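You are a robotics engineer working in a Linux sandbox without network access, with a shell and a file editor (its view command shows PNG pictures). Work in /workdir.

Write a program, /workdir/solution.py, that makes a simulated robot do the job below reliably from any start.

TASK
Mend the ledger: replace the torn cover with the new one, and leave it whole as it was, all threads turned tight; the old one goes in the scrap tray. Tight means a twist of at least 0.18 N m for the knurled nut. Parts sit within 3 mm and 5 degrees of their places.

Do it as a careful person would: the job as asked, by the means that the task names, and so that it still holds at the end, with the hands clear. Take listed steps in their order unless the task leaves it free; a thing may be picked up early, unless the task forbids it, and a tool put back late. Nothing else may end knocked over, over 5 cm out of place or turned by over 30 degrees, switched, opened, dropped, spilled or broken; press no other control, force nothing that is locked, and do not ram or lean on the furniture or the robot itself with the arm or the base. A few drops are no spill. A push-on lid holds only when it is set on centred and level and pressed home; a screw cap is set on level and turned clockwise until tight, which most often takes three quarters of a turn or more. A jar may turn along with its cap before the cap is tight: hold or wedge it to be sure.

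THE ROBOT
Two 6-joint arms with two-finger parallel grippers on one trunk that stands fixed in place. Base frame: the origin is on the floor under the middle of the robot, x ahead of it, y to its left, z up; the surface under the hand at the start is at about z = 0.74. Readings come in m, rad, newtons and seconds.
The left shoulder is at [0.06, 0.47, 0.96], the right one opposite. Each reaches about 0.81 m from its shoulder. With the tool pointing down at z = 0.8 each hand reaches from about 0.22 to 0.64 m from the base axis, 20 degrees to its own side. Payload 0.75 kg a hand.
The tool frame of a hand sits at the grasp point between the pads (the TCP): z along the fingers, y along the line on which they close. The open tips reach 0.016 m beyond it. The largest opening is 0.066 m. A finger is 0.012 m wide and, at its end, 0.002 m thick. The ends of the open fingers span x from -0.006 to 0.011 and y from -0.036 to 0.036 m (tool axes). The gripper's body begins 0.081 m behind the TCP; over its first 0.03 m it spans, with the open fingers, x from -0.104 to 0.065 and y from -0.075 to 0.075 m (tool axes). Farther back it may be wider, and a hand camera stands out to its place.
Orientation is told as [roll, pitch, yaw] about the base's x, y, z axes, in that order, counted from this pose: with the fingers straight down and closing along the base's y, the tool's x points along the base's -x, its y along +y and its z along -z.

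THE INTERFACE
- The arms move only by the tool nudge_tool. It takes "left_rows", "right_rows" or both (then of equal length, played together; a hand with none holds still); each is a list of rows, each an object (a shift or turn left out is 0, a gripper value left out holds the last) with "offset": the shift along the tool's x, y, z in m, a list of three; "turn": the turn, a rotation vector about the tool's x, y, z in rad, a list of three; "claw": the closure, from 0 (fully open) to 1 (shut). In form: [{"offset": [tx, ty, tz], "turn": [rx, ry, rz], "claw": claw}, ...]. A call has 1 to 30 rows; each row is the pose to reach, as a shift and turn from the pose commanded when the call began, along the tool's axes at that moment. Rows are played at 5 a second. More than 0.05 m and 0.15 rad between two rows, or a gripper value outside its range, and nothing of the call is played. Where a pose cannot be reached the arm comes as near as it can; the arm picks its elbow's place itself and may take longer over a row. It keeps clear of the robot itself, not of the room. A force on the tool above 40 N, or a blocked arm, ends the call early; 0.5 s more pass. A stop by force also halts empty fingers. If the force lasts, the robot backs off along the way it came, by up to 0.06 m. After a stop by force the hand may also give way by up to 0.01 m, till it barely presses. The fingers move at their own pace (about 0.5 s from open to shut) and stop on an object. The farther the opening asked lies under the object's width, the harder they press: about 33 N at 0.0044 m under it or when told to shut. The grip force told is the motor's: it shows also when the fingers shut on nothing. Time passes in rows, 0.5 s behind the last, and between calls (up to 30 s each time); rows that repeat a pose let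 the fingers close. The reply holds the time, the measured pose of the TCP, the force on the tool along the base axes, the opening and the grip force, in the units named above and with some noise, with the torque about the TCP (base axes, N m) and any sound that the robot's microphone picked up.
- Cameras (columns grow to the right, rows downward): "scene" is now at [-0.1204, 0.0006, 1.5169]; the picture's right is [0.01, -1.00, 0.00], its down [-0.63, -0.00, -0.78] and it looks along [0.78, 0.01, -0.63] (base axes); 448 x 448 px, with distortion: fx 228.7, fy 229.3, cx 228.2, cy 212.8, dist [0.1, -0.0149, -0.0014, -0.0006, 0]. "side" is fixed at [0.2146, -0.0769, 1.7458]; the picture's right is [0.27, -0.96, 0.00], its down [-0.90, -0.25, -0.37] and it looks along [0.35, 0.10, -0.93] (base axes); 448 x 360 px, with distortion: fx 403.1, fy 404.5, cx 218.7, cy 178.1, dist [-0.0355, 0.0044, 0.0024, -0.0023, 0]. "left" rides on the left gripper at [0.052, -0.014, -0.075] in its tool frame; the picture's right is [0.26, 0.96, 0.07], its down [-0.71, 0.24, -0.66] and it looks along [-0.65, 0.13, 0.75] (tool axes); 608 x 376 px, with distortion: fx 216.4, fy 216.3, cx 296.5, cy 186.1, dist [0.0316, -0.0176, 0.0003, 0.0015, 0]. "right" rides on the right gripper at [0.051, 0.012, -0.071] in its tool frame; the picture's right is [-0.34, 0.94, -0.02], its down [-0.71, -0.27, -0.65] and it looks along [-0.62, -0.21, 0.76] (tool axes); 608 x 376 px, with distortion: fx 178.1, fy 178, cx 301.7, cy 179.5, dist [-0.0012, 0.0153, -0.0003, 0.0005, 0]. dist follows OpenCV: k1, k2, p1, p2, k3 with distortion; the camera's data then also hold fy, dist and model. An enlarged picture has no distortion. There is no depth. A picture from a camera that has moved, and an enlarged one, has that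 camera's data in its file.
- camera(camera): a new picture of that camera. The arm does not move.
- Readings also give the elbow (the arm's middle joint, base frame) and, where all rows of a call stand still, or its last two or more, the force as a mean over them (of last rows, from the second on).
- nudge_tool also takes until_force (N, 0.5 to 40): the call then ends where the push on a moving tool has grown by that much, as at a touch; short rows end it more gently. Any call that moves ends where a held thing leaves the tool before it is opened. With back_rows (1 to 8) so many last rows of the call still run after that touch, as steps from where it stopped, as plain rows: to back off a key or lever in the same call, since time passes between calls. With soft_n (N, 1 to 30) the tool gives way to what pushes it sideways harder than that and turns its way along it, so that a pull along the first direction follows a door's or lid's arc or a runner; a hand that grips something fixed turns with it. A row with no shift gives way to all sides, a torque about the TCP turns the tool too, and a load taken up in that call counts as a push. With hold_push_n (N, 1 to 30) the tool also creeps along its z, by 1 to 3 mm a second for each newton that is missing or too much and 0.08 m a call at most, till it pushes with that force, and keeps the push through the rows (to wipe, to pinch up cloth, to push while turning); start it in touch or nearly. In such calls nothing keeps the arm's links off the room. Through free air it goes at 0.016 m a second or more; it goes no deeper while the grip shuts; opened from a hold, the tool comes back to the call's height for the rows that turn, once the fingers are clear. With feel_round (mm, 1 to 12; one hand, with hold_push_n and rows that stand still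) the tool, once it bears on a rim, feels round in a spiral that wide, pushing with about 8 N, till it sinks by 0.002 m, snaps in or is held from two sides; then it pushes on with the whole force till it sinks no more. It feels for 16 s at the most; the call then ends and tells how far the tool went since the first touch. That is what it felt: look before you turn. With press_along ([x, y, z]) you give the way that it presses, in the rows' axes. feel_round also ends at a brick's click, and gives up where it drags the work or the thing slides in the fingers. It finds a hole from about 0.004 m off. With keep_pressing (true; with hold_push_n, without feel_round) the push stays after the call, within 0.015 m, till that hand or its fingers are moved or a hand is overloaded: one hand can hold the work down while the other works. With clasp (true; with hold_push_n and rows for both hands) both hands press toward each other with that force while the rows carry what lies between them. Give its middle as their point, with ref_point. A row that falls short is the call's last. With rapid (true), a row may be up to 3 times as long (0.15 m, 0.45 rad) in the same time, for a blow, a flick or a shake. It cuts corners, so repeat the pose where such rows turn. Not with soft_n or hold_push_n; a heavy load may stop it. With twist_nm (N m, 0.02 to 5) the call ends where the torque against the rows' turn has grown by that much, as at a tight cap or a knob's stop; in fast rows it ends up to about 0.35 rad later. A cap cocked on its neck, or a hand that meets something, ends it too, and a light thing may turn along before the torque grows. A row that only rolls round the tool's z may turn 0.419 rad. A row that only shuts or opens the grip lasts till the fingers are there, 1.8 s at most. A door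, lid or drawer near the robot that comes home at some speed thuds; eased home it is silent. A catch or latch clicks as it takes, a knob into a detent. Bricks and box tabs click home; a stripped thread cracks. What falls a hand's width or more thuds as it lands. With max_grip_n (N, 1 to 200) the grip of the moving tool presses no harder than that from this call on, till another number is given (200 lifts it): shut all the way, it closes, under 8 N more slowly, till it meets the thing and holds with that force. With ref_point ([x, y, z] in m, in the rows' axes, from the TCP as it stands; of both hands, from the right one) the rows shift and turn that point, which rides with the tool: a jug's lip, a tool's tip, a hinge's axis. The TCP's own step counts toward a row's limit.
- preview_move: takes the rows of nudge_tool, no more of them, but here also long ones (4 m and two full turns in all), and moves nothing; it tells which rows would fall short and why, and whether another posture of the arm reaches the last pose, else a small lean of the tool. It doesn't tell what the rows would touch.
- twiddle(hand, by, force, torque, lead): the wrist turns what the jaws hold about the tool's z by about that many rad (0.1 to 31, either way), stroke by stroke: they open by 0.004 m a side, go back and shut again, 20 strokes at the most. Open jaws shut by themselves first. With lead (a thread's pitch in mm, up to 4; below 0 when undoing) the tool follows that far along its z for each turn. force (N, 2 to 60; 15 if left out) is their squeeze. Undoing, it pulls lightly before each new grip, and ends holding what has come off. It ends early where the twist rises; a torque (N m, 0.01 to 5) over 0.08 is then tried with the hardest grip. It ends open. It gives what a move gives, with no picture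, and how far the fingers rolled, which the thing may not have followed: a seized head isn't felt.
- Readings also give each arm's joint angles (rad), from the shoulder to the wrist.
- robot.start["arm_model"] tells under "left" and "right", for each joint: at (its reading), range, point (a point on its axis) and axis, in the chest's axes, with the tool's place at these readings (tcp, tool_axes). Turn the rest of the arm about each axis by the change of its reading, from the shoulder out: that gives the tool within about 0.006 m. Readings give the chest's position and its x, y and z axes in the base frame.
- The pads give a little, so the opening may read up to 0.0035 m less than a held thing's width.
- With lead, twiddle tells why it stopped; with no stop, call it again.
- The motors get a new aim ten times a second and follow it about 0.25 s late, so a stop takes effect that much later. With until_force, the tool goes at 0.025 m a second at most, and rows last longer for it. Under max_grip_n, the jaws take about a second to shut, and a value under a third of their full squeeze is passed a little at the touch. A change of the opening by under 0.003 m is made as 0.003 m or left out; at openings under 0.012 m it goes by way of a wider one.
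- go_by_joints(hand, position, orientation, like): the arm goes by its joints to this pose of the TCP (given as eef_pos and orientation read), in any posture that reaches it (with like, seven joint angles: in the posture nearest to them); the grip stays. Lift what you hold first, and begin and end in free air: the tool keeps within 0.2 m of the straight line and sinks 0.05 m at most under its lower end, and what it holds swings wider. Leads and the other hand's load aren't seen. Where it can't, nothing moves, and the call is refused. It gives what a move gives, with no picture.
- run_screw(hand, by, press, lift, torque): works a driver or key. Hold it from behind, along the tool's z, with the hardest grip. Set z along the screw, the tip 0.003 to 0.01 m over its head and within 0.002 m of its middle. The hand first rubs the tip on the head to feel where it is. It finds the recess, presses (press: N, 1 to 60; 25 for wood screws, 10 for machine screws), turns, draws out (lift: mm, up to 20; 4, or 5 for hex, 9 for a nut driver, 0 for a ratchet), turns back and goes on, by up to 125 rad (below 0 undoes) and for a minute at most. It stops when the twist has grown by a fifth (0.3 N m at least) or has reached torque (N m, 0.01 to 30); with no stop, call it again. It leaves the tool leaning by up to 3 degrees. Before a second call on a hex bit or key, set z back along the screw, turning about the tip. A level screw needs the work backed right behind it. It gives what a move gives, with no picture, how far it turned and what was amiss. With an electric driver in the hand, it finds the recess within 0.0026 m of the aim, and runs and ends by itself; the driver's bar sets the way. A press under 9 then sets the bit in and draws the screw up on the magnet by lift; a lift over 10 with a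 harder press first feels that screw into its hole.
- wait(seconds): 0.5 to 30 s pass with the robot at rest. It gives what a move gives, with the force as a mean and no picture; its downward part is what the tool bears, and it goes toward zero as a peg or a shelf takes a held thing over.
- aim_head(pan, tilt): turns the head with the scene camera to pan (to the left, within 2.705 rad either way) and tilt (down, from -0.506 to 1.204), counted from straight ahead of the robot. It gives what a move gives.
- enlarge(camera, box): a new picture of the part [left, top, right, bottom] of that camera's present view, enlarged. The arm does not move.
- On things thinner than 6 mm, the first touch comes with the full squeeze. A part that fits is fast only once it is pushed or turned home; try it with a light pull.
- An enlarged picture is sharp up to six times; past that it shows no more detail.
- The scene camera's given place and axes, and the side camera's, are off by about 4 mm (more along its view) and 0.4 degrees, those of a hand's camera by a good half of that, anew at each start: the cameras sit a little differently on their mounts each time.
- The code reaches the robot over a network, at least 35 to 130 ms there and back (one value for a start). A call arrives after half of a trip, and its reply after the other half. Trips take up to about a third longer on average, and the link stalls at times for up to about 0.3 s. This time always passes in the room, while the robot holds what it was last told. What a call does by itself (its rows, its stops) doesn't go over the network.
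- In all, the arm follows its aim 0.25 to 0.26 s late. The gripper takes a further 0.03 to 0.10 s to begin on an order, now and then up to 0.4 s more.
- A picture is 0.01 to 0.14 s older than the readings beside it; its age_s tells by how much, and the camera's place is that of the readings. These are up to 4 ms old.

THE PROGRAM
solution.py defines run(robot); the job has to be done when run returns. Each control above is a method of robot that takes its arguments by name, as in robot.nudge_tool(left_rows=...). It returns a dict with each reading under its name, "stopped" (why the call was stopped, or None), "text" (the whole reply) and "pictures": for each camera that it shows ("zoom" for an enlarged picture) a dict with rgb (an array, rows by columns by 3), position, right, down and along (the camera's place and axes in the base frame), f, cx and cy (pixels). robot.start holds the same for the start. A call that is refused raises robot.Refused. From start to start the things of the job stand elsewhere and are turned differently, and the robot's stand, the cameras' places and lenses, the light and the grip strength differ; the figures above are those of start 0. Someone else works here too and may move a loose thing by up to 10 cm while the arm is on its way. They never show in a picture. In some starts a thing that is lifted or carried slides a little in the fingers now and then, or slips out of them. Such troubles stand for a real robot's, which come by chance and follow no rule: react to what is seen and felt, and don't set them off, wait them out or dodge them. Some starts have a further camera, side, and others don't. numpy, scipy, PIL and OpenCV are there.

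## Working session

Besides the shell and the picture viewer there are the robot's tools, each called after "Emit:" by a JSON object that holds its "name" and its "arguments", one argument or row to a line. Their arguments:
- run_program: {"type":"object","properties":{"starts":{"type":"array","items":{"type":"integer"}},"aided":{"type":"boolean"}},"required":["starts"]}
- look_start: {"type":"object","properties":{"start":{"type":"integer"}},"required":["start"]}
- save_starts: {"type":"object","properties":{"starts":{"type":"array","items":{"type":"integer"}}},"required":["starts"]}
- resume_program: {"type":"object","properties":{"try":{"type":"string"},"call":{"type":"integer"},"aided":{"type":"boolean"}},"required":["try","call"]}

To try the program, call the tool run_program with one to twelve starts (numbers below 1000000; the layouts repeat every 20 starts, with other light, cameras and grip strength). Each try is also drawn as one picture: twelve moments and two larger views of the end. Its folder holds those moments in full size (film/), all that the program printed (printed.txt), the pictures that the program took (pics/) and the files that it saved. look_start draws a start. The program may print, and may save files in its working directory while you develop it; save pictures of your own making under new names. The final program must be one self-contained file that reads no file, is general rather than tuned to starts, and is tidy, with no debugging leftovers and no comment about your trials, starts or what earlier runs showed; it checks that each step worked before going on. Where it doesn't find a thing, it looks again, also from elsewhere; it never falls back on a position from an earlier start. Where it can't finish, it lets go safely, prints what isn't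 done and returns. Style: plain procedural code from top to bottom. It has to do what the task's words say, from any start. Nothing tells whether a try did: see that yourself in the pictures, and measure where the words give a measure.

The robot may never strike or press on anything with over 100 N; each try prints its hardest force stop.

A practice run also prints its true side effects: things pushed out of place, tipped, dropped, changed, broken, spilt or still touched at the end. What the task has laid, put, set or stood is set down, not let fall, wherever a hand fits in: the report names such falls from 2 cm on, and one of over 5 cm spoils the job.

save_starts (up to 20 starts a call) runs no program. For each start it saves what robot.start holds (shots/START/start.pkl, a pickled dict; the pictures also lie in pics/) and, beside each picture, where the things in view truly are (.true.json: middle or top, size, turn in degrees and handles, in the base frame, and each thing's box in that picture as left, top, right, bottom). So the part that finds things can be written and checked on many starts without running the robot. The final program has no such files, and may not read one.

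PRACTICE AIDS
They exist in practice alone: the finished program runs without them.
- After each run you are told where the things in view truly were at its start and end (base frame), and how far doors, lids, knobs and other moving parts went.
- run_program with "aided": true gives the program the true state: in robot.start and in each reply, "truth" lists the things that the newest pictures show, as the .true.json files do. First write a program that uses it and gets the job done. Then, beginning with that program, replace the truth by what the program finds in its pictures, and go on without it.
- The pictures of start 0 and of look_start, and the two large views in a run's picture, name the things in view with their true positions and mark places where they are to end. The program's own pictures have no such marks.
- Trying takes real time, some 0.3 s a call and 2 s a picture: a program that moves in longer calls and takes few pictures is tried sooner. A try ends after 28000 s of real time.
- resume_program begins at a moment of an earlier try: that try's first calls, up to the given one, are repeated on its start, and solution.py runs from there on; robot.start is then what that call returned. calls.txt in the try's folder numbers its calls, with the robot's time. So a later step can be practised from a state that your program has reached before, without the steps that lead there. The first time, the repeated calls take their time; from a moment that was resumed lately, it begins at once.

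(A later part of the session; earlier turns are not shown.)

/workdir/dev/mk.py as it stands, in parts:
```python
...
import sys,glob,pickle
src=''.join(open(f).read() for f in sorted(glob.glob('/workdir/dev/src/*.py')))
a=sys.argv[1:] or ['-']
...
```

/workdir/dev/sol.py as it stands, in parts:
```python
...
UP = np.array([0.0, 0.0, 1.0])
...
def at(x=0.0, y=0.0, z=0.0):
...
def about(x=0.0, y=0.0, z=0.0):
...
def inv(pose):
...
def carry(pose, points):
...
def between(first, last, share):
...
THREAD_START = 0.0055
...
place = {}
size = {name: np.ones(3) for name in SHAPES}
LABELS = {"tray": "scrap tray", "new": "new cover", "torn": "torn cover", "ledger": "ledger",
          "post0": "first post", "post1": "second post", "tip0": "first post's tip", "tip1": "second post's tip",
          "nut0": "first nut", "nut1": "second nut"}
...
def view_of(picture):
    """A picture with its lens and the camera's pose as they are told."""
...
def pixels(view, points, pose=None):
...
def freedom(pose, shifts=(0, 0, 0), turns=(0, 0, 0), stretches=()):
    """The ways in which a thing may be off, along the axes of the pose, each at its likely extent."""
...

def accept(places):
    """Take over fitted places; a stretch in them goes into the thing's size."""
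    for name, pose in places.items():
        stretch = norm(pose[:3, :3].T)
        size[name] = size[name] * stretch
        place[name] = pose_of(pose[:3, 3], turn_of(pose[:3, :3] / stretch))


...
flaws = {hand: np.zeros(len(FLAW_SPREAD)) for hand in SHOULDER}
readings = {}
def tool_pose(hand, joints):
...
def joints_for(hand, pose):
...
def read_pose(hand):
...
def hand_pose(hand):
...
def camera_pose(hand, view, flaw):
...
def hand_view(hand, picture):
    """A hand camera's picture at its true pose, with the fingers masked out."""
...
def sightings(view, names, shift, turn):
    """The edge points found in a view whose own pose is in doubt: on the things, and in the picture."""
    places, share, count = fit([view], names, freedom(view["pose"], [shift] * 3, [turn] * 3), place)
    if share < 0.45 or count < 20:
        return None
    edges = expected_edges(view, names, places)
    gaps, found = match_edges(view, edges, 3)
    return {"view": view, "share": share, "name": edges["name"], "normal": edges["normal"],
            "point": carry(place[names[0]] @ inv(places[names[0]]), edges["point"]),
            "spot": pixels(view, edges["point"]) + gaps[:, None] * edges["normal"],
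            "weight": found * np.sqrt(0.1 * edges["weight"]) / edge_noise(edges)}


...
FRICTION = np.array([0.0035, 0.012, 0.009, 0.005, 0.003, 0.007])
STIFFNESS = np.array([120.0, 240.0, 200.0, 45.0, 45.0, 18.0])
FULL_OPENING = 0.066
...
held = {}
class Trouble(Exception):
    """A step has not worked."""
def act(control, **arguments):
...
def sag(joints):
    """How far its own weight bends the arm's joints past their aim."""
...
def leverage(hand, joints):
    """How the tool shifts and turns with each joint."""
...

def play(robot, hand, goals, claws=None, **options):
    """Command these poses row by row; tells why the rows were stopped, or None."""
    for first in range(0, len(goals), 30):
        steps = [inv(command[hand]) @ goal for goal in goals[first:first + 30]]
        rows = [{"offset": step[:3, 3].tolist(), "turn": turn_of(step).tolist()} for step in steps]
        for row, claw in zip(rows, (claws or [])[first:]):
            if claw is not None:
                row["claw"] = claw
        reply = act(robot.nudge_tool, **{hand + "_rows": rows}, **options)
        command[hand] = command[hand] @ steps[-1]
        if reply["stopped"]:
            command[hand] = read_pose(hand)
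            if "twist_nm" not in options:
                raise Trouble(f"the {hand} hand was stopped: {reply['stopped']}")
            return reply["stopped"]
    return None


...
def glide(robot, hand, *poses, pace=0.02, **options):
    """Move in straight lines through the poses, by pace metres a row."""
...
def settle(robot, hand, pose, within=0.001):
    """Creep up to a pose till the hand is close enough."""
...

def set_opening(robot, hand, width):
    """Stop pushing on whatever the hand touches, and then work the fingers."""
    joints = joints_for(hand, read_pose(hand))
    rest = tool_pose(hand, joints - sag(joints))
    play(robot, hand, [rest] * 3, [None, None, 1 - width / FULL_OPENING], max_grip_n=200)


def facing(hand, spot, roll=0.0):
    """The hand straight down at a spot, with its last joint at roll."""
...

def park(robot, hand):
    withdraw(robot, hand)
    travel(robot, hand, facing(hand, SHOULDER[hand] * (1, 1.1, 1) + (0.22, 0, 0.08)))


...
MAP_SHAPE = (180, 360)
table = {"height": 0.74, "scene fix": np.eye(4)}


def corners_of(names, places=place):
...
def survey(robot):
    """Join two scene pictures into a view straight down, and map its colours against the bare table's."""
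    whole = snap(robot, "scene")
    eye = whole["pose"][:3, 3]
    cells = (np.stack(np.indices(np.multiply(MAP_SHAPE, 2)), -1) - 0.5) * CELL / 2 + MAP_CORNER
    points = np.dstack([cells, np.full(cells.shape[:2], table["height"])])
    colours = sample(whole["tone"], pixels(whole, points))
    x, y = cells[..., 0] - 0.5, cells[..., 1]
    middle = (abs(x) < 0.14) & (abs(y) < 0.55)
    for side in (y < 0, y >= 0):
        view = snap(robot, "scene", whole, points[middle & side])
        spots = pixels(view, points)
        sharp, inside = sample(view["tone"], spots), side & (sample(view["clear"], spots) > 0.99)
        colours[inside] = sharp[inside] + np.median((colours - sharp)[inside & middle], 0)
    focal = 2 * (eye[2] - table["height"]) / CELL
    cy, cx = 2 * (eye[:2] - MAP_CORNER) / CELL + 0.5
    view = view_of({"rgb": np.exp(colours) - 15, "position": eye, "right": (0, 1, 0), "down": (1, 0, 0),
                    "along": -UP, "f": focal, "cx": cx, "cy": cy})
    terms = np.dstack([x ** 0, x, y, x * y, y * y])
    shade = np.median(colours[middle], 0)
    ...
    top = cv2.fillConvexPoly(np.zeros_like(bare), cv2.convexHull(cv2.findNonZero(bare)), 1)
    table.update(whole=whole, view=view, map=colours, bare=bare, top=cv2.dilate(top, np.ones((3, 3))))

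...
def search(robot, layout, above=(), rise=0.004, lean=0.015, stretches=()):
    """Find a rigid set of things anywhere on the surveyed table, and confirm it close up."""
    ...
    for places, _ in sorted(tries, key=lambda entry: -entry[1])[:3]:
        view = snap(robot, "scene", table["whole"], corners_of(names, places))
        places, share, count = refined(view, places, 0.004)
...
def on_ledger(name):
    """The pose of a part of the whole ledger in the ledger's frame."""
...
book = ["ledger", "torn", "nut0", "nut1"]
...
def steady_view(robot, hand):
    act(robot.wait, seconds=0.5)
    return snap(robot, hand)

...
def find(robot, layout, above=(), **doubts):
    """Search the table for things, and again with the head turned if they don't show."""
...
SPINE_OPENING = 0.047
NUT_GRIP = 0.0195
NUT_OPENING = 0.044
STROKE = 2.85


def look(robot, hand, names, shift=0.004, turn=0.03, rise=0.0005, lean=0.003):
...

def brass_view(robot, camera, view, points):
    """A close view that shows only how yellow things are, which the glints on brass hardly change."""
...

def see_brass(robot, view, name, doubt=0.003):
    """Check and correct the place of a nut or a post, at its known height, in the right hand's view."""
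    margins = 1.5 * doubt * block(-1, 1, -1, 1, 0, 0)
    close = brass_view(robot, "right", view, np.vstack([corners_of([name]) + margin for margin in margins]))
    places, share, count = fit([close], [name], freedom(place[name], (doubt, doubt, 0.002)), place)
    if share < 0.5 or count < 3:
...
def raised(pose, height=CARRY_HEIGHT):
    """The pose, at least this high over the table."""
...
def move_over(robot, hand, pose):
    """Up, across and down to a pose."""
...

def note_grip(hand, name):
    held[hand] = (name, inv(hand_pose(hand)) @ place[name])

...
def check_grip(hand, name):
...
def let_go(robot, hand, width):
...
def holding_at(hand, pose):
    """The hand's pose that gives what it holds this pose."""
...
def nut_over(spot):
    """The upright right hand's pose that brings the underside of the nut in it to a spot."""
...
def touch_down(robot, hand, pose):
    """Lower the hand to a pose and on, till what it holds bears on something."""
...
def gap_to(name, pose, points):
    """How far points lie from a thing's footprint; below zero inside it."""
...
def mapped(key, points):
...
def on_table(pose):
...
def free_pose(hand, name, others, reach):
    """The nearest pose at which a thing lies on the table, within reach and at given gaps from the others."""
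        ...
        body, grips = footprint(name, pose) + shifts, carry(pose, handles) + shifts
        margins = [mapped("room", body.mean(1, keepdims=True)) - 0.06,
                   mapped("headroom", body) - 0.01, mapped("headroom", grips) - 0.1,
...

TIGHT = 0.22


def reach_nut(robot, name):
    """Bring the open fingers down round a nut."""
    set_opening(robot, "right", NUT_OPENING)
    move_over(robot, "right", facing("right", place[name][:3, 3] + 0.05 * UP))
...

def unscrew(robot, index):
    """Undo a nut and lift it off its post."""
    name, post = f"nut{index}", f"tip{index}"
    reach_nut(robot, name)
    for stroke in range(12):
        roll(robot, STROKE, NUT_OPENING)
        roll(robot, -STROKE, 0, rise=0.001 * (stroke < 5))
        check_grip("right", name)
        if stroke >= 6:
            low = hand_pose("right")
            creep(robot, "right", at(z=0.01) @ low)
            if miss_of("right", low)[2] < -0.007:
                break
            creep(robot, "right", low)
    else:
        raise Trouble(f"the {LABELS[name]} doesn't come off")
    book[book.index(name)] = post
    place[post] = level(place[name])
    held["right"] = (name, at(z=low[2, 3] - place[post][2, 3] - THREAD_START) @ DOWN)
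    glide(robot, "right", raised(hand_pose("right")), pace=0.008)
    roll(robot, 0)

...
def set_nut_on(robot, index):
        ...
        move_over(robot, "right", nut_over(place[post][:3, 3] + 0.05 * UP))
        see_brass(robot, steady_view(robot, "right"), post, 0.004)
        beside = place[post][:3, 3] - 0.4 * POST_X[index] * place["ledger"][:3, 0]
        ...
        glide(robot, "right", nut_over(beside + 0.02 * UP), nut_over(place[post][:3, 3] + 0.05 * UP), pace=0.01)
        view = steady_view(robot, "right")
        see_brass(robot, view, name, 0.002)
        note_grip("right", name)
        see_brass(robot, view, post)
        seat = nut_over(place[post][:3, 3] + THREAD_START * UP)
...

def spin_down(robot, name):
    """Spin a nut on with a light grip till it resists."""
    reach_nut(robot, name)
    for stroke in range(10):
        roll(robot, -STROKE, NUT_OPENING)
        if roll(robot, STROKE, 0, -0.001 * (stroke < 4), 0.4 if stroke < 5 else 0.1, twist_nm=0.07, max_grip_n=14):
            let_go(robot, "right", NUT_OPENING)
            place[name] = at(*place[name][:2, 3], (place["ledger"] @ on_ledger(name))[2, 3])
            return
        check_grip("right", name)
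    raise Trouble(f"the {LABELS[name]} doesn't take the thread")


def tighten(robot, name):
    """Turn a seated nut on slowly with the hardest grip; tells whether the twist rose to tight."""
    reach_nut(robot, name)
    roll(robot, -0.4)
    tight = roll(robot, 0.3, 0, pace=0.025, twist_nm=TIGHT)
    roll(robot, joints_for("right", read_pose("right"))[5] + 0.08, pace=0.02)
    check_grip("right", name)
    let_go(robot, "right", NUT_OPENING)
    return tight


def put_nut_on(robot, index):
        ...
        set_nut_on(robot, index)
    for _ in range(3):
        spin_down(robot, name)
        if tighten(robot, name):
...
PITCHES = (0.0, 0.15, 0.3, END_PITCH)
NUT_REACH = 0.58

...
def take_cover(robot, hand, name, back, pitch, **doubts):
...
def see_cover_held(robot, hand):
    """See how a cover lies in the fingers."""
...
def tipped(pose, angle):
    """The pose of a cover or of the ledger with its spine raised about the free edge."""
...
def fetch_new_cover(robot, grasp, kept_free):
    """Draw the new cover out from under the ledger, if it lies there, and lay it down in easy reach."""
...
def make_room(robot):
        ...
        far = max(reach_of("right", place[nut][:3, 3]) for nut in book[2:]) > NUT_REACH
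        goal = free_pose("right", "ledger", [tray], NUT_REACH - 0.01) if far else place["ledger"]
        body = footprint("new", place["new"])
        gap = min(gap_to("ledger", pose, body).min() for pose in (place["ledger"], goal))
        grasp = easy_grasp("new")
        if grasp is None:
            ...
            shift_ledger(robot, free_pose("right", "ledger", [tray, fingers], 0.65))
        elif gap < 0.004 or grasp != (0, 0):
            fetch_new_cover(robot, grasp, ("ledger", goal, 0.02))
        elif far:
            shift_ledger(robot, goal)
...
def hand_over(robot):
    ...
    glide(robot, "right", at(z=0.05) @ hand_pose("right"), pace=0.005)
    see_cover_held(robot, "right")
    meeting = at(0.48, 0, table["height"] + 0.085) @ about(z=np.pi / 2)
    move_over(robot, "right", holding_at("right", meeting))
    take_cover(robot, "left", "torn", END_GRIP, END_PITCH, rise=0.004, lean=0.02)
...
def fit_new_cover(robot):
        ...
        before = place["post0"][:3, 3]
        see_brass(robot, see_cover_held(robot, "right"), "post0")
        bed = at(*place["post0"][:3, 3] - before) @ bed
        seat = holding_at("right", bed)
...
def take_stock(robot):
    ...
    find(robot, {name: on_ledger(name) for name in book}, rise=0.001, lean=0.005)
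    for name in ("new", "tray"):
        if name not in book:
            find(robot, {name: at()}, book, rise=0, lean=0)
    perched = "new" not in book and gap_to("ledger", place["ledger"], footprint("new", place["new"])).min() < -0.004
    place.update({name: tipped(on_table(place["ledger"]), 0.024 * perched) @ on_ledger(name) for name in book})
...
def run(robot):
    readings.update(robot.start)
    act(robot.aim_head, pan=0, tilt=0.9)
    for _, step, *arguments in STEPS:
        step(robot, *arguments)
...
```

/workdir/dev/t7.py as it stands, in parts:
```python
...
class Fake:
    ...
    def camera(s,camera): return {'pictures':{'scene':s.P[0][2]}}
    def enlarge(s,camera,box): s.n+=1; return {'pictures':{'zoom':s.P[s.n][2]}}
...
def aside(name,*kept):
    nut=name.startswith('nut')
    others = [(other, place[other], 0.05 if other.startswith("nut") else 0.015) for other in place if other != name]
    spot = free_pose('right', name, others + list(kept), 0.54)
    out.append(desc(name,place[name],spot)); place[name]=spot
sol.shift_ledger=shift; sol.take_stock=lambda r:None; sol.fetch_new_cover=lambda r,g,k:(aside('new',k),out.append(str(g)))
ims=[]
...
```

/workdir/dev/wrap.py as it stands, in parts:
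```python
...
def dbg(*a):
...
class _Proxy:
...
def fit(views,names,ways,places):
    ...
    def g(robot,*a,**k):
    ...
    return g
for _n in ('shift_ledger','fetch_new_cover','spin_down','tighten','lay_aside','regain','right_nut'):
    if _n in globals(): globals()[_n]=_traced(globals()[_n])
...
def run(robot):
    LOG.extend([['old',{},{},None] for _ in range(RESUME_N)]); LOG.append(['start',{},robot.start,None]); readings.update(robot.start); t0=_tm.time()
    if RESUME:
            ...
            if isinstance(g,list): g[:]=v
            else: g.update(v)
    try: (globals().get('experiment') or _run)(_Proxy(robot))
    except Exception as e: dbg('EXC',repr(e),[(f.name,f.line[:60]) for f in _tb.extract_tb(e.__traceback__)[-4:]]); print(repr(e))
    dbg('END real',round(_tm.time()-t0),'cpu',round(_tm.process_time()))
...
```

View /workdir/pics/a.png

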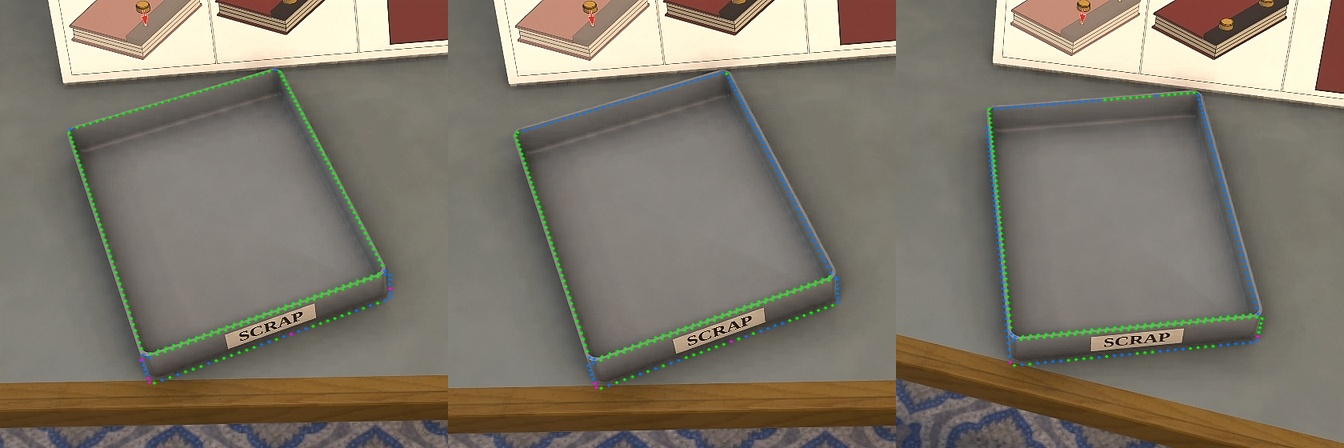

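```bash
cd /workdir/dev && cat > ed.py <<'E'
def sub(f,*pairs):
    p='/workdir/dev/'+(f if '.' in f else 'src/'+[x for x in __import__('os').listdir('/workdir/dev/src') if x.startswith(f+'_')][0]); s=open(p).read()
    for a,b in zip(pairs[::2],pairs[1::2]):
        assert a in s,(f,a); s=s.replace(a,b)
    open(p,'w').write(s)
def put(name,text):
    """replace top-level function name by text ('' removes)"""
    import glob,re
    for p in glob.glob('/workdir/dev/src/*.py'):
        s=open(p).read(); m=re.search(r'^def '+name+r'\(.*?(?=^\S|\Z)',s,re.S|re.M)
        if m:
            s=s[:m.start()]+(text.strip('\n')+'\n\n\n' if text else '')+s[m.end():]
            open(p,'w').write(s.rstrip()+'\n'); return
    raise KeyError(name)
E
python - <<'E'
from ed import *
put('follow','''
def follow(robot, hand, path, push=(0, 0, 0), width=None, **options):
    """Run the joints along a path, each led by as much as its friction, its weight and the push hold it back.

    Given a width, the hand first stops pushing on whatever it touches and works its fingers.
    """
    path = np.array([joints_for(hand, read_pose(hand)), *path])
    claws = [] if width is None else [None, None, 1 - width / FULL_OPENING]
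    goals = [tool_pose(hand, path[0] - sag(path[0]))] * len(claws)
    for k, joints in enumerate(path):
        heading = path[min(k + 2, len(path) - 1)] - path[max(k - 2, 0)]
        lead = FRICTION * np.clip(heading / 0.0015, -1, 1) + push @ leverage(hand, joints)[:3] / STIFFNESS
        goals.append(tool_pose(hand, joints + lead - sag(joints)))
    return play(robot, hand, goals, claws, **options)
''')
put('set_opening','''
def set_opening(robot, hand, width):
    follow(robot, hand, [], width=width, max_grip_n=200)
''')
sub('e','def play(robot, hand, goals, claws=None, **options):','def play(robot, hand, goals, claws, **options):','(claws or [])[first:]','claws[first:]')
put('roll','''
def roll(robot, spot, angle, pace=0.36, **options):
    """Turn the right hand's last joint to an angle, while its wrist keeps the pads' middle at a spot."""
    joints, start = joints_for("right", read_pose("right")), hand_pose("right")
    effect = leverage("right", joints)[:3, [1, 3, 4]]
    drift = spot - carry(start, PADS)
    drift[2] *= abs(drift[2]) > 0.0015
    turn, path = angle - joints[5], []
    for share in np.linspace(0, 1, int(abs(turn) / pace) + 2)[1:]:
        orbit = carry(start @ about(z=share * turn), PADS) - carry(start, PADS)
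        shoulder, swing, pitch = np.linalg.solve(effect, share * drift - orbit)
        path.append(joints + (0, shoulder, 0, swing, pitch, share * turn))
    return follow(robot, "right", path, rapid=pace > 0.12, **options)
''')
sub('h','STROKE = 2.85\n','PADS = np.array([0.0027, 0.0, 0.0])\n')
put('brass_view','''
def brass_view(robot, camera, points):
    """A close view that shows only how yellow things are, which the glints on brass hardly change."""
    view = snap(robot, camera, points)
    yellow = view["tone"] @ np.float32([0.5, 0.5, -1])
    view["tone"] = 5 + yellow[..., None] * np.float32([1, 1, -2]) / 3
    for key in ("tone", "clear"):
        view[key] = cv2.resize(view[key], None, fx=1 / 3, fy=1 / 3, interpolation=cv2.INTER_AREA)
    view["focal"], view["middle"] = view["focal"] / 3, (view["middle"] - 1) / 3
    return view
''')
sub('h','def see_brass(robot, view, name, doubt=0.003):','def see_brass(robot, name, doubt=0.003):','''    close = brass_view(robot, "right", view, np''','''    act(robot.wait, seconds=0.5)
    view = brass_view(robot, "right", np''','fit([close]','fit([view]')
put('snap','''
def snap(robot, camera, points=None):
    """A new view from a camera; given some points, enlarged around those."""
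    if points is None:
        picture = robot.camera(camera=camera)["pictures"][camera]
    else:
        whole = whole_views[camera]
        pose = None if camera == "scene" else camera_pose(camera, {**whole, "read": read_pose(camera)}, flaws[camera])
        spots, frame = pixels(whole, points, pose), np.array(whole["clear"].shape[::-1])
        half = frame * np.clip((0.58 * np.ptp(spots, axis=0) / frame).max() + 0.01, 1 / 12, 1 / 2)
        middle = np.clip((spots.min(0) + spots.max(0)) / 2, half, frame - half)
        box = [int(edge) for edge in np.r_[middle - half, middle + half]]
        picture = robot.enlarge(camera=camera, box=box)["pictures"]["zoom"]
    if camera == "scene":
        view = view_of(picture)
        view["pose"] = table["scene fix"] @ view["pose"]
    else:
        view = hand_view(camera, picture)
    if points is None:
        whole_views[camera] = view
    return view
''')
sub('f','"scene fix": np.eye(4)}\n','"scene fix": np.eye(4)}\nwhole_views = {}\n','snap(robot, "scene", whole, points','snap(robot, "scene", points','table.update(whole=whole, view','table.update(view','snap(robot, "scene", table["whole"], corners','snap(robot, "scene", corners')
sub('g','''        park(robot, hand)
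    survey''','''        park(robot, hand)
    act(robot.aim_head, pan=0, tilt=0.9)
    survey''')
sub('l','''    act(robot.aim_head, pan=0, tilt=0.9)
''','','''    for name in ("new", "tray"):
        if name not in book:
            find(robot, {name: at()}, book, rise=0, lean=0)
''','''    if "new" not in book:
        find(robot, {"new": at()}, book, rise=0.001, lean=0)
    known = size["tray"]
    find(robot, {"tray": at()}, book, rise=0, lean=0, stretches=[(0.01, 0, 0), (0, 0.01, 0)])
    size["tray"] = known
''')
sub('i','''mapped("room", body.mean(1, keepdims=True)) - 0.06,''','''mapped("room", body.mean(1, keepdims=True)) - 0.06 - middle[1] * (name != "ledger") / 2,''')
put('lay_aside','''
def neighbours(name):
    return [(other, place[other], 0.05 if other.startswith("nut") else 0.025) for other in place if other != name]


def lay_aside(robot, hand):
    """Set what a hand holds down on the nearest free spot."""
    name = held[hand][0]
    spot = free_pose(hand, name, neighbours(name), 0.53)
    pose = nut_over(spot[:3, 3]) if name.startswith("nut") else holding_at(hand, spot)
    move_over(robot, hand, at(z=0.02) @ pose)
    touch_down(robot, hand, pose)
    let_go(robot, hand, NUT_OPENING)
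    place[name] = on_table(place[name])
''')
put('fetch_new_cover','''
def slide_new_cover(robot, grasp, kept_free):
    """Tip the new cover, so that what lies on it slides off, and draw it along the table to a free place."""
    goal = free_pose("right", "new", neighbours("new") + [("ledger", pose, 0.025) for pose in kept_free], 0.54)
    take_cover(robot, "right", "new", *grasp)
    start = on_table(place["new"])
    path = [tipped(start, 0.2), tipped(between(start, goal, 0.3), 0.42), tipped(goal, 0.42), tipped(goal, 0.05)]
    glide(robot, "right", *(holding_at("right", pose) for pose in path), pace=0.008)
    touch_down(robot, "right", holding_at("right", goal))
    let_go(robot, "right", SPINE_OPENING)
''')
sub('k','''        gap = min(gap_to("ledger", pose, body).min() for pose in (place["ledger"], goal))
''','''        gaps = [gap_to("ledger", pose, body).min() for pose in (place["ledger"], goal)]
''','''        elif gap < 0.004 or grasp != (0, 0):
            fetch_new_cover(robot, grasp, ("ledger", goal, 0.02))
''','''        elif min(gaps) < 0.003 or grasp != (0, 0):
            beyond = [place["ledger"] @ at(x, 0.16) for x in (-0.2, 0, 0.2) if gaps[0] < 0]
            slide_new_cover(robot, grasp, [goal] + beyond)
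''','NUT_REACH = 0.58','NUT_REACH = 0.565','NUT_REACH - 0.01)','NUT_REACH - 0.013)','see_brass(robot, steady_view(robot, "right"), post','see_brass(robot, post','''        see_brass(robot, see_cover_held(robot, "right"), "post0")
''','''        see_cover_held(robot, "right")
        see_brass(robot, "post0")
''','''            note_grip(hand, name)
            return view''','''            note_grip(hand, name)
            return''')
sub('h','''            accept(places)
            return view''','''            accept(places)
            return''')
sub('j','TIGHT = 0.22\n','STROKE = 2.85\nTIGHT = 0.22\n','see_brass(robot, steady_view(robot, "right"), post','see_brass(robot, post','''        view = steady_view(robot, "right")
        see_brass(robot, view, name''','''        see_brass(robot, name''','see_brass(robot, view, post)','see_brass(robot, post)')
put('reach_nut','''
def grip_spot(name):
    return place[name][:3, 3] + NUT_GRIP * UP


def reach_nut(robot, name):
    """Bring the open fingers down round a nut."""
    set_opening(robot, "right", NUT_OPENING)
    move_over(robot, "right", facing("right", grip_spot(name) + 0.03 * UP))
    see_brass(robot, name, 0.004)
    pose = facing("right", grip_spot(name)) @ at(*-PADS)
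    glide(robot, "right", at(z=0.02) @ pose, at(z=0.003) @ pose, pace=0.008)
    settle(robot, "right", pose, 0.0008)


def wind_up(robot, name, angle):
    """Turn the open fingers round a nut to an angle, and centre them on it."""
    roll(robot, grip_spot(name), angle, width=NUT_OPENING, max_grip_n=200)
    see_brass(robot, name)
    now = hand_pose("right")
    settle(robot, "right", at(*grip_spot(name) - carry(now, PADS)) @ now, 0.0013)


def note_thread(name, rise):
    """Keep track of a nut's height on its thread."""
    spine = (place["ledger"] @ on_ledger(name))[2, 3]
    place[name] = at(*place[name][:2, 3], np.clip(place[name][2, 3] + rise, spine, spine + THREAD_START))


def comes_free(robot):
    """Lift the gripped nut a little, and tell whether the ledger stays down."""
    low = hand_pose("right")
    settle(robot, "right", at(z=0.012) @ low, 0.003)
    hinge = place["ledger"] @ at(y=0.144)
    places, _, _ = fit([steady_view(robot, "right")], book[:2], freedom(hinge, (0.003, 0.003, 0), (0.06, 0, 0.02)), place)
    if places["ledger"][2, 3] - place["ledger"][2, 3] < 0.005:
        return True
    settle(robot, "right", low, 0.002)
    return False
''')
put('unscrew','''
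def unscrew(robot, index):
    """Undo a nut and lift it off its post."""
    name, post = f"nut{index}", f"tip{index}"
    reach_nut(robot, name)
    for stroke in range(13):
        wind_up(robot, name, STROKE)
        note_thread(name, 0.0009)
        roll(robot, grip_spot(name), -STROKE, width=0)
        check_grip("right", name)
        in_fingers = inv(hand_pose("right")) @ place[name]
        if stroke >= 6 and stroke % 2 == 0 and comes_free(robot):
            break
    else:
        raise Trouble(f"the {LABELS[name]} doesn't come off")
    book[book.index(name)] = post
    place[post] = place[name] @ at(z=-THREAD_START)
    held["right"] = (name, in_fingers)
    glide(robot, "right", raised(hand_pose("right")), pace=0.008)
    roll(robot, carry(hand_pose("right"), PADS), 0)
''')
put('spin_down','''
def spin_down(robot, name):
    """Spin a nut on with a light grip till it resists."""
    for stroke in range(10):
        wind_up(robot, name, -STROKE)
        note_thread(name, -0.00085)
        pace = 0.36 if 0 < stroke < 6 else 0.1
        if roll(robot, grip_spot(name), STROKE, pace, width=0, twist_nm=0.07, max_grip_n=14):
            return
        check_grip("right", name)
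    raise Trouble(f"the {LABELS[name]} doesn't take the thread")
''')
put('tighten','''
def tighten(robot, name):
    """Turn a seated nut on slowly with the hardest grip; tells whether the twist rose to tight."""
    wind_up(robot, name, -0.3)
    tight = roll(robot, grip_spot(name), 0.3, 0.025, width=0, twist_nm=TIGHT)
    roll(robot, carry(hand_pose("right"), PADS), joints_for("right", read_pose("right"))[5] + 0.08, 0.02)
    check_grip("right", name)
    let_go(robot, "right", NUT_OPENING)
    return tight
''')
sub('j','''    for _ in range(3):
        spin_down''','''    reach_nut(robot, name)
    for _ in range(3):
        spin_down''')
sub('wrap.py','fetch_new_cover','slide_new_cover',"LOG.append(['start',{},robot.start,None]); readings.update(robot.start); t0=_tm.time()","LOG.append(['start',{},robot.start,None]); readings.update(robot.start); t0=_tm.time()",
"            else: g.update(v)\n","            else: g.update(v)\n        for c in ('left','right','scene'): snap(_Proxy(robot),c)\n")
sub('t7.py',"sol.fetch_new_cover=lambda r,g,k:(aside('new',k)","sol.slide_new_cover=lambda r,g,k:(aside('new',*[('ledger',p,.025) for p in k])",'[(other, place[other], 0.05 if other.startswith("nut") else 0.015) for other in place if other != name]','neighbours(name)')
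E
python t7.py; python mk.py -
```

```text
0 new [  4 -88] -8 (0.0, 0.0) ledger [-39 -24] -24 6.1
1 new [  0 -52] 0 (0.0, 0.0) 4.4
2 new [ -68 -128] 20 (-0.025, 0.0) 3.9
3 new [  15 -128] -8 (0.0, 0.0) ledger [-19 -15] -12 5.9
4 new [   7 -128] -8 (0.0, 0.0) 3.8
5 ledger [-4 39] 4 new [  11 -128] 8 (0.0, 0.0) ledger [-19 -11] -8 7.0
6 new [   0 -113] -8 (0.0, 0.0) ledger [  4 -68] -8 5.3
7 0.0
8 new [   4 -128] 0 (0.0, 0.0) ledger [-4 -7] -4 6.1
9 0.0
10 new [   0 -128] 12 (-0.025, 0.0) ledger [-7 -7] -4 5.0
11 new [-24 -78] -20 (0.0, 0.0) ledger [-33 -33] -24 4.4
12 ledger [-19  -7] -8 0.6
13 ledger [-15 -15] -8 0.6
14 ledger [ 0 11] 4 new [   0 -128] 0 (0.0, 0.0) ledger [-11 -11] -4 5.4
15 new [-33 -88] -4 (0.0, 0.0) 4.0
16 new [  0 -45] -12 (0.0, 0.0) 4.5
17 new [-33 -45] -12 (0.025, 0.0) ledger [-24 -19] -12 3.9
18 new [ -19 -100] 16 (0.0, 0.0) 3.8
19 ledger [-33 -33] -20 0.6
```

Emit:
{"name": "run_program", "arguments": {
  "starts": [5,0,2,14],
  "aided": true
}}

```text
start 5: the program ran to its end; ended at 615 s after 399 calls; force stops 0; side effects: ar nut0 is still touched; picture: runs/024_start5/film.png
truly, at the start (base frame, m): back board middle [0.462, -0.11, 0.765], turned -84.0 degrees; page section middle [0.462, -0.111, 0.744], turned -84.0 degrees; page section middle [0.462, -0.111, 0.754], turned -84.0 degrees; page section middle [0.462, -0.111, 0.763], turned -84.0 degrees; new cover middle [0.495, -0.151, 0.74], turned -89.0 degrees; knurled nut middle [0.405, -0.181, 0.794], turned 179.0 degrees; knurled nut middle [0.532, -0.168, 0.792], turned -84.0 degrees; torn cover middle [0.462, -0.11, 0.776], turned -84.0 degrees; scrap tray top [0.462, 0.22, 0.736], turned -72.0 degrees; scrap tray middle [0.462, 0.22, 0.75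], turned -72.0 degrees
truly, at the end (base frame, m): back board middle [0.435, -0.099, 0.761], turned -92.0 degrees; page section middle [0.435, -0.101, 0.74], turned -92.0 degrees; page section middle [0.435, -0.101, 0.75], turned -92.0 degrees; page section middle [0.435, -0.1, 0.759], turned -92.0 degrees; new cover middle [0.435, -0.1, 0.772], turned -92.0 degrees; knurled nut middle [0.369, -0.162, 0.794], turned 75.0 degrees; knurled nut middle [0.55, -0.434, 0.739], turned -133.0 degrees; torn cover middle [0.463, 0.213, 0.744], turned 108.0 degrees; scrap tray top [0.462, 0.22, 0.736], turned -72.0 degrees; guide card middle [0.356, 0.624, 0.786], turned -84.0 degrees; guide card middle [0.352, 0.661, 0.786], turned -84.0 degrees; guide card middle [0.348, 0.698, 0.786], turned -84.0 degrees; guide card middle [0.345, 0.734, 0.786], turned -84.0 degrees; guide card middle [0.341, 0.771, 0.786], turned -84.0 degrees; guide stand middle [0.345, 0.736, 0.745], turned -84.0 degrees; guide card middle [0.337, 0.808, 0.786], turned -84.0 degrees
Trouble("the fingers don't have the first nut")

start 0: the program ran to its end; ended at 429 s after 275 calls; force stops 0; side effects: ar torn is still touched; picture: runs/024_start0/film.png
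truly, at the start (base frame, m): back board middle [0.547, -0.125, 0.772], turned -79.0 degrees; page section middle [0.547, -0.127, 0.751], turned -79.0 degrees; page section middle [0.547, -0.127, 0.76], turned -79.0 degrees; page section middle [0.547, -0.126, 0.77], turned -79.0 degrees; new cover middle [0.577, -0.276, 0.748], turned -85.0 degrees; knurled nut middle [0.495, -0.201, 0.801], turned -79.0 degrees; knurled nut middle [0.623, -0.177, 0.802], turned -144.0 degrees; torn cover middle [0.547, -0.125, 0.783], turned -79.0 degrees; scrap tray top [0.544, 0.266, 0.743], turned -95.0 degrees
truly, at the end (base frame, m): back board middle [0.415, 0.041, 0.769], turned -48.0 degrees; page section middle [0.416, 0.04, 0.749], turned -48.0 degrees; page section middle [0.416, 0.04, 0.758], turned -48.0 degrees; page section middle [0.416, 0.04, 0.768], turned -48.0 degrees; new cover middle [0.575, -0.365, 0.748], turned -86.0 degrees; knurled nut middle [0.428, -0.494, 0.748], turned -169.0 degrees; knurled nut middle [0.555, -0.519, 0.748], turned 128.0 degrees; torn cover middle [0.436, -0.022, 0.812], turned -3.0 degrees; scrap tray top [0.544, 0.28, 0.743], turned -97.0 degrees; scrap tray middle [0.544, 0.28, 0.756], turned -97.0 degrees; leaflet middle [0.893, -0.041, 0.879], turned -90.0 degrees
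Trouble("the fingers don't have the torn cover")

start 2: the program ran to its end; ended at 362 s after 227 calls; force stops 0; side effects: ar nut1 is still touched; picture: runs/024_start2/film.png
truly, at the start (base frame, m): back board middle [0.519, -0.246, 0.779], turned -79.0 degrees; page section middle [0.519, -0.248, 0.759], turned -79.0 degrees; page section middle [0.519, -0.248, 0.769], turned -79.0 degrees; new cover middle [0.616, -0.31, 0.755], turned -102.0 degrees; knurled nut middle [0.469, -0.321, 0.806], turned -79.0 degrees; knurled nut middle [0.593, -0.297, 0.807], turned 30.0 degrees; torn cover middle [0.519, -0.246, 0.79], turned -79.0 degrees; scrap tray top [0.484, 0.165, 0.751], turned -66.0 degrees; scrap tray middle [0.484, 0.165, 0.765], turned -66.0 degrees; grooved shelf middle [0.45, -0.675, 0.767], turned -102.0 degrees; partition middle [0.626, -0.646, 0.831], turned -89.0 degrees; partition middle [0.673, -0.645, 0.831], turned -89.0 degrees
truly, at the end (base frame, m): back board middle [0.491, -0.248, 0.775], turned -85.0 degrees; page section middle [0.491, -0.251, 0.755], turned -85.0 degrees; page section middle [0.492, -0.251, 0.765], turned -85.0 degrees; page section middle [0.492, -0.251, 0.774], turned -85.0 degrees; new cover middle [0.56, -0.438, 0.755], turned -83.0 degrees; knurled nut middle [0.4, -0.107, 0.754], turned -91.0 degrees; knurled nut middle [0.559, -0.307, 0.808], turned 154.0 degrees; torn cover middle [0.491, -0.249, 0.786], turned -85.0 degrees; scrap tray top [0.484, 0.165, 0.751], turned -66.0 degrees; guide card middle [0.405, 0.602, 0.796], turned -89.0 degrees; guide card middle [0.404, 0.636, 0.796], turned -89.0 degrees; guide card middle [0.403, 0.669, 0.796], turned -89.0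 degrees; partition middle [0.626, -0.646, 0.831], turned -89.0 degrees; guide card middle [0.403, 0.702, 0.796], turned -89.0 degrees; partition middle [0.673, -0.645, 0.831], turned -89.0 degrees; guide card middle [0.402, 0.736, 0.796], turned -89.0 degrees
Trouble('the right hand was stopped: stopped in row 12 (right hand): the held thing left the tool; the commanded pose is now the measured one')

start 14: the program ran to its end; ended at 115 s after 99 calls; force stops 0; side effects: none; picture: runs/024_start14/film.png
truly, at the start (base frame, m): back board middle [0.423, -0.015, 0.779], turned -103.0 degrees; page section middle [0.423, -0.016, 0.76], turned -103.0 degrees; page section middle [0.423, -0.016, 0.769], turned -103.0 degrees; page section middle [0.423, -0.016, 0.777], turned -103.0 degrees; new cover middle [0.457, -0.093, 0.756], turned -92.0 degrees; knurled nut middle [0.353, -0.059, 0.805], turned 12.0 degrees; knurled nut middle [0.466, -0.085, 0.803], turned -103.0 degrees; torn cover middle [0.423, -0.015, 0.789], turned -103.0 degrees; scrap tray top [0.554, 0.241, 0.753], turned -112.0 degrees; scrap tray middle [0.554, 0.241, 0.767], turned -112.0 degrees
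truly, at the end (base frame, m): back board middle [0.42, -0.017, 0.778], turned -105.0 degrees; page section middle [0.419, -0.019, 0.759], turned -105.0 degrees; page section middle [0.419, -0.019, 0.768], turned -105.0 degrees; page section middle [0.419, -0.019, 0.776], turned -105.0 degrees; new cover middle [0.446, -0.152, 0.756], turned -94.0 degrees; knurled nut middle [0.348, -0.058, 0.804], turned 10.0 degrees; knurled nut middle [0.46, -0.089, 0.804], turned -105.0 degrees; torn cover middle [0.42, -0.017, 0.788], turned -105.0 degrees; scrap tray top [0.554, 0.241, 0.753], turned -112.0 degrees; guide card middle [0.502, 0.645, 0.802], turned -94.0 degrees; guide card middle [0.505, 0.681, 0.802], turned -94.0 degrees; guide card middle [0.507, 0.717, 0.802], turned -94.0 degrees; guide card middle [0.51, 0.753, 0.802], turned -94.0 degrees; guide card middle [0.513, 0.789, 0.802], turned -94.0 degrees; grooved shelf middle [0.424, -0.646, 0.769], turned -95.0 degrees; guide stand middle [0.51, 0.755, 0.762], turned -94.0 degrees
Trouble('the right hand was stopped: stopped in row 19 (right hand): the held thing left the tool; the commanded pose is now the measured one')
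```

```bash
cd /workdir/dev; cat > s.sh <<'E'
#!/bin/bash
# s.sh run [starts]: short summary
r=$(printf %03d $1); shift
for d in $(if [ $# = 0 ]; then ls -d /workdir/runs/${r}_*; else for s in $@; do echo /workdir/runs/${r}_start$s; done; fi); do echo "== ${d##*/}"
grep -E 'STEP|STOP|END|TROU|EX' $d/dbg.txt | sed -E 's/ t[0-9]+ / /; s/STEP //; s/the (right|left) hand was stopped.*measured one//; s/STOP row ([0-9]+) \(right hand\): the torque grew.*/tw\1/' | grep -vE 'ready_|make_room$' | cut -c1-160 | tr '\n' '|'; echo; done
E
chmod +x s.sh; ./s.sh 24
```

```text
== 024_start0
90 slide_new_cover (0.0, 0.0)|114 shift_ledger [ 486. -194.] -10|136 take_nut_off 0|188 lay_aside right|194 take_nut_off 1|244 lay_aside right|250 scrap_torn_cover|275 TROUBLE the fingers don't have the torn cover scrap_torn_cover>hand_over>take_cover>grip>check_grip|275 EXC Trouble("the fingers don't have the torn cover") [('hand_over', 'take_cover(robot, "left", "torn", END_GRIP, END_PITCH, rise='), ('take_cover', 'grip(ro|275 END real 426 cpu 34|
== 024_start14
90 slide_new_cover (0.05, 0.0)|99 STOP row 19 (right hand): the held thing left the tool.|99 TROUBLE  make_room>slide_new_cover>glide|99 EXC Trouble('') [('slide_new_cover', 'glide(robot, "right", *(holding_at("right", pose) for pose i'), ('glide', 'return follow(robot, hand, path, **options)'|99 END real 96 cpu 20|
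== 024_start2
90 slide_new_cover (-0.025, 0.15)|114 take_nut_off 0|160 lay_aside right|166 take_nut_off 1|227 STOP row 12 (right hand): the held thing left the tool.|227 TROUBLE  take_nut_off>unscrew>roll|227 EXC Trouble('') [('unscrew', 'roll(robot, grip_spot(name), -STROKE, width=0)'), ('roll', 'return follow(robot, "right", path, rapid=pace > 0.12, **opt'), ('|227 END real 324 cpu 27|
== 024_start5
90 shift_ledger [ 470. -141.] 10|112 slide_new_cover (0.0, 0.0)|137 shift_ledger [ 438. -165.] -3|159 take_nut_off 0|208 lay_aside right|214 take_nut_off 1|263 lay_aside right|268 scrap_torn_cover|306 fit_new_cover|336 put_nut_on 0|375 spin_down nut0|379 tw7|379 tighten nut0|389 spin_down nut0|399 TROUBLE the fingers don't have the first nut put_nut_on>spin_down>check_grip|399 EXC Trouble("the fingers don't have the first nut") [('put_nut_on', 'spin_down(robot, name)'), ('g', 'return f(robot,*a,**k)'), ('spin_down', 'check_grip("r|399 END real 532 cpu 42|
```

```bash
cd /workdir/dev; python v.py 24 14 93 99; echo; python v.py 24 0 250 275; grep -E '^2[5-7].*fit' ../runs/024_start0/dbg.txt | cut -c1-120; echo; python v.py 24 2 172 227 'roll|comes'; grep -E '^(1[7-9].|2..) .*fit' ../runs/024_start2/dbg.txt | cut -c1-120
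```

```text
93 move_over>glide r [ 415.8 -156.4  825.7] F [3 1 3] Mz 0.13 w 47.0 
    93 TRUE back [ 423  -15  779 -103    0] new  [457 -93 756 -92   0] knur [353 -59 805   0   0] knur [466 -85 803   0   0] torn [ 423  -15  789 -103    0] scra [ 554  241  753 -112    0]
96 take_cover>glide r [ 414.5 -157.5  759.3] F [1 0 4] Mz -0.09 w 47.0 
97 settle>creep r [ 414.9 -155.7  757.6] F [-5 -4  2] Mz -0.03 w 47.0 
98 grip>set_opening r [ 414.8 -155.7  757.6] F [0 0 0] Mz -0.04 w 30.1 
99 slide_new_cover>glide r [ 401.6 -214.8  810. ] F [1 1 1] Mz 0.0 w 0.0 STOP
    99 TRUE back [ 420  -17  778 -105    1] new  [ 446 -152  756  -94    0] knur [348 -58 804   0   1] knur [460 -89 804   0   1] torn [ 420  -17  788 -105    1]

250 let_go>set_opening r [ 549.2 -509.1  756.2] F [-8  1  1] Mz -0.05 w 43.9 
    250 TRUE back [ 504 -142  769 -100    0] new  [ 575 -365  748  -86    0] knur [ 428 -494  748    0    0] knur [ 555 -519  748    0    0] torn [ 503 -142  781 -100    0] scra [544 266 743 -95   0]
251 take_cover>set_opening r [ 548.6 -508.5  756.1] F [-8  1  1] Mz 0.0 w 46.8 
252 withdraw>glide r [ 548.2 -509.1  853.7] F [ 2  1 -6] Mz -0.02 w 46.8 
253 move_over>travel r [ 372.4 -172.8  862. ] F [ 5  8 -3] Mz -0.01 w 46.8 
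254 move_over>glide r [ 370.7 -172.8  849.8] F [2 1 3] Mz 0.0 w 46.8 
257 take_cover>glide r [ 401.6 -180.3  791.2] F [-5 -4  5] Mz 0.01 w 46.8 
258 settle>creep r [ 403.1 -180.1  790.6] F [-2 -2  7] Mz 0.14 w 46.8 
259 settle>creep r [ 403.1 -180.2  790.6] F [-3 -4  6] Mz 0.06 w 46.8 
260 settle>creep r [ 403.1 -180.2  790.6] F [-1 -1  5] Mz -0.03 w 46.8 
261 settle>creep r [ 403.  -180.5  790.7] F [-2 -4  6] Mz 0.11 w 47.2 
262 grip>set_opening r [ 403.6 -180.6  791. ] F [-2 -2  0] Mz 0.0 w 34.2 
263 hand_over>glide r [ 404.1 -182.2  839.1] F [ 5  4 -8] Mz -0.14 w 34.2 
    263 TRUE torn [ 503 -142  815 -100    9]
266 move_over>glide r [489.8 -96.1 838.7] F [-8 -7  1] Mz -0.53 w 34.2 
    266 TRUE back [415  41 769 -48   0] torn [436 -22 812  -3  10] scra [544 280 743 -97   0]
267 take_cover>set_opening l [ 282.   516.8 1040.4] F [0 0 0] Mz 0.01 w 47.2 
268 move_over>travel l [493.8 106.6 900.7] F [-12   7   0] Mz 0.05 w 47.2 
269 move_over>glide l [495.3 105.4 897.7] F [-12   8   0] Mz 0.05 w 47.2 
272 take_cover>glide l [496.5  75.6 833.3] F [-11   8   2] Mz -0.18 w 47.2 
273 settle>creep l [497.   73.5 832.3] F [ 3 -2  4] Mz 0.02 w 47.2 
274 settle>creep l [494.8  74.  830.7] F [-6  5  2] Mz -0.04 w 47.2 
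275 grip>set_opening l [494.5  74.1 830.6] F [ 4 -2 -1] Mz -0.01 w 0.0 
256 t398   fit ledger+ 0.68/0.54 156 d [-0.5 -4.6 -0.1] [-0.1  0.  -0.6] -> [ 484.2 -196.4  735.5] -10.1 0.1
265 t411   fit torn 0.81/0.79 100 d [ -2.5   1.7 -12.1] [-0.2  8.8  0.6] -> [ 482.3 -196.5  803.6] -10.0 9.2
271 t422   fit torn 0.51/0.33 109 d [ 3.3 -0.5 -3.4] [ 0.8  1.5 -0.1] -> [493.   -9.  812.1] 88.4 2.2

    172 TRUE back [ 513 -244  775  -82    0] new  [ 560 -438  755  -83    0] knur [ 400 -107  754    0    0] knur [ 584 -299  803    0    0] torn [ 513 -243  786  -82    0] scra [484 165 751 -66   0]
178 wind_up>roll r [ 588.8 -298.2  802.5] F [ 1  0 -1] Mz 0.07 w 43.8 
182 unscrew>roll r [ 585.6 -299.1  803. ] F [14  4  1] Mz -0.12 w 25.9 
183 wind_up>roll r [ 586.9 -299.4  802.5] F [9 3 0] Mz 0.11 w 43.9 
190 unscrew>roll r [ 583.7 -299.9  803.2] F [3 2 0] Mz -0.12 w 25.8 
    190 TRUE knur [ 581 -301  805    0    0]
191 wind_up>roll r [ 585.3 -300.2  804.3] F [10  4 -2] Mz 0.07 w 43.8 
195 unscrew>roll r [ 582.9 -301.3  805.2] F [-1  0 -2] Mz -0.13 w 25.9 
    195 TRUE back [ 510 -246  775  -83    0] torn [ 509 -246  786  -83    0]
196 wind_up>roll r [ 583.8 -301.1  805.4] F [ 2  0 -1] Mz 0.08 w 43.9 
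201 unscrew>roll r [ 581.4 -302.6  807.3] F [-2  0  2] Mz -0.1 w 25.9 
    201 TRUE knur [ 578 -304  807    0    0]
202 wind_up>roll r [ 581.5 -303.7  808. ] F [-10  -3   0] Mz 0.13 w 43.9 
    202 TRUE knur [ 400 -107  754    0    0]
206 unscrew>roll r [ 581.6 -305.5  807.3] F [-5 -2  0] Mz -0.1 w 25.9 
    206 TRUE back [ 509 -250  775  -84    0] knur [ 578 -307  808    0    1] torn [ 508 -249  786  -84    0]
207 wind_up>roll r [ 581.  -304.9  807.6] F [1 0 0] Mz 0.09 w 43.9 
211 unscrew>roll r [ 579.6 -306.9  808.2] F [-5 -2 -1] Mz -0.11 w 25.8 
    211 TRUE knur [ 577 -308  809    0    4]
212 wind_up>roll r [ 581.6 -308.   809.8] F [7 3 0] Mz 0.08 w 43.8 
217 unscrew>roll r [ 579.4 -307.2  810.9] F [4 2 1] Mz -0.1 w 25.9 
218 settle>creep r [ 578.8 -307.   820.2] F [14  6 -4] Mz -0.05 w 25.9 
    218 TRUE knur [ 577 -309  819    0    5]
    219 TRUE knur [ 400 -107  754    0    0]
221 settle>creep r [ 582.  -307.5  813.5] F [3 1 3] Mz 0.06 w 25.9 
    221 TRUE knur [ 580 -309  812    0    5]
222 settle>creep r [ 579.9 -307.1  811.3] F [-5 -1  2] Mz -0.12 w 25.9 
    222 TRUE knur [ 577 -309  809    0    5]
223 wind_up>roll r [ 581.1 -308.7  809.5] F [-3 -2  0] Mz 0.09 w 43.8 
    223 TRUE knur [ 577 -309  808    0    0]
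    224 TRUE knur [ 400 -107  754    0    0]
227 unscrew>roll r [ 588.2 -311.3  809.9] F [-1  0  0] Mz 0.04 w 0.0 STOP
    227 TRUE back [ 491 -248  775  -85    0] knur [ 559 -307  808    0    0] torn [ 491 -249  786  -85    0]
172 t251   fit nut1 0.95/0.87 15 d [ 0.9 -0.3  0. ] [0. 0. 0.] -> [ 591.4 -297.4  783.7] 7.6 0.0
180 t261   fit nut1 0.95/0.94 17 d [-2.1 -0.7  0.1] [0. 0. 0.] -> [ 589.4 -298.4  783.8] 7.6 0.0
185 t273   fit nut1 0.86/0.89 17 d [-1.4 -1.5  0.2] [0. 0. 0.] -> [ 587.9 -299.9  784.8] 0.0 0.0
193 t289   fit nut1 0.95/0.94 17 d [-1.  -1.   0.2] [0. 0. 0.] -> [ 586.8 -300.9  785.7] 0.0 0.0
198 t301   fit nut1 0.93/0.91 17 d [-1.7 -1.5  0.1] [0. 0. 0.] -> [ 584.9 -302.5  786.5] 0.0 0.0
204 t314   fit nut1 0.93/0.91 17 d [-0.9 -1.4 -0.1] [0. 0. 0.] -> [ 584.  -303.9  787.2] 0.0 0.0
209 t326   fit nut1 0.88/0.86 17 d [-0.5 -2.9  0.1] [0. 0. 0.] -> [ 583.5 -306.8  788.3] 0.0 0.0
214 t338   fit nut1 0.95/0.94 17 d [-0.7 -1.7 -0.6] [0. 0. 0.] -> [ 582.8 -308.5  788.6] 0.0 0.0
220 t348   fit ledger+ 0.58/0.51 89 d [ -7.7 -10.3   6.8] [-2.6 -0.  -1.6] -> [ 521.8 -316.8  742.8] 6.0 2.6
225 t357   fit nut1 0.84/0.76 17 d [-0.6 -0.7 -0.6] [0. 0. 0.] -> [ 582.6 -309.1  788.6] 0.0 0.0
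```

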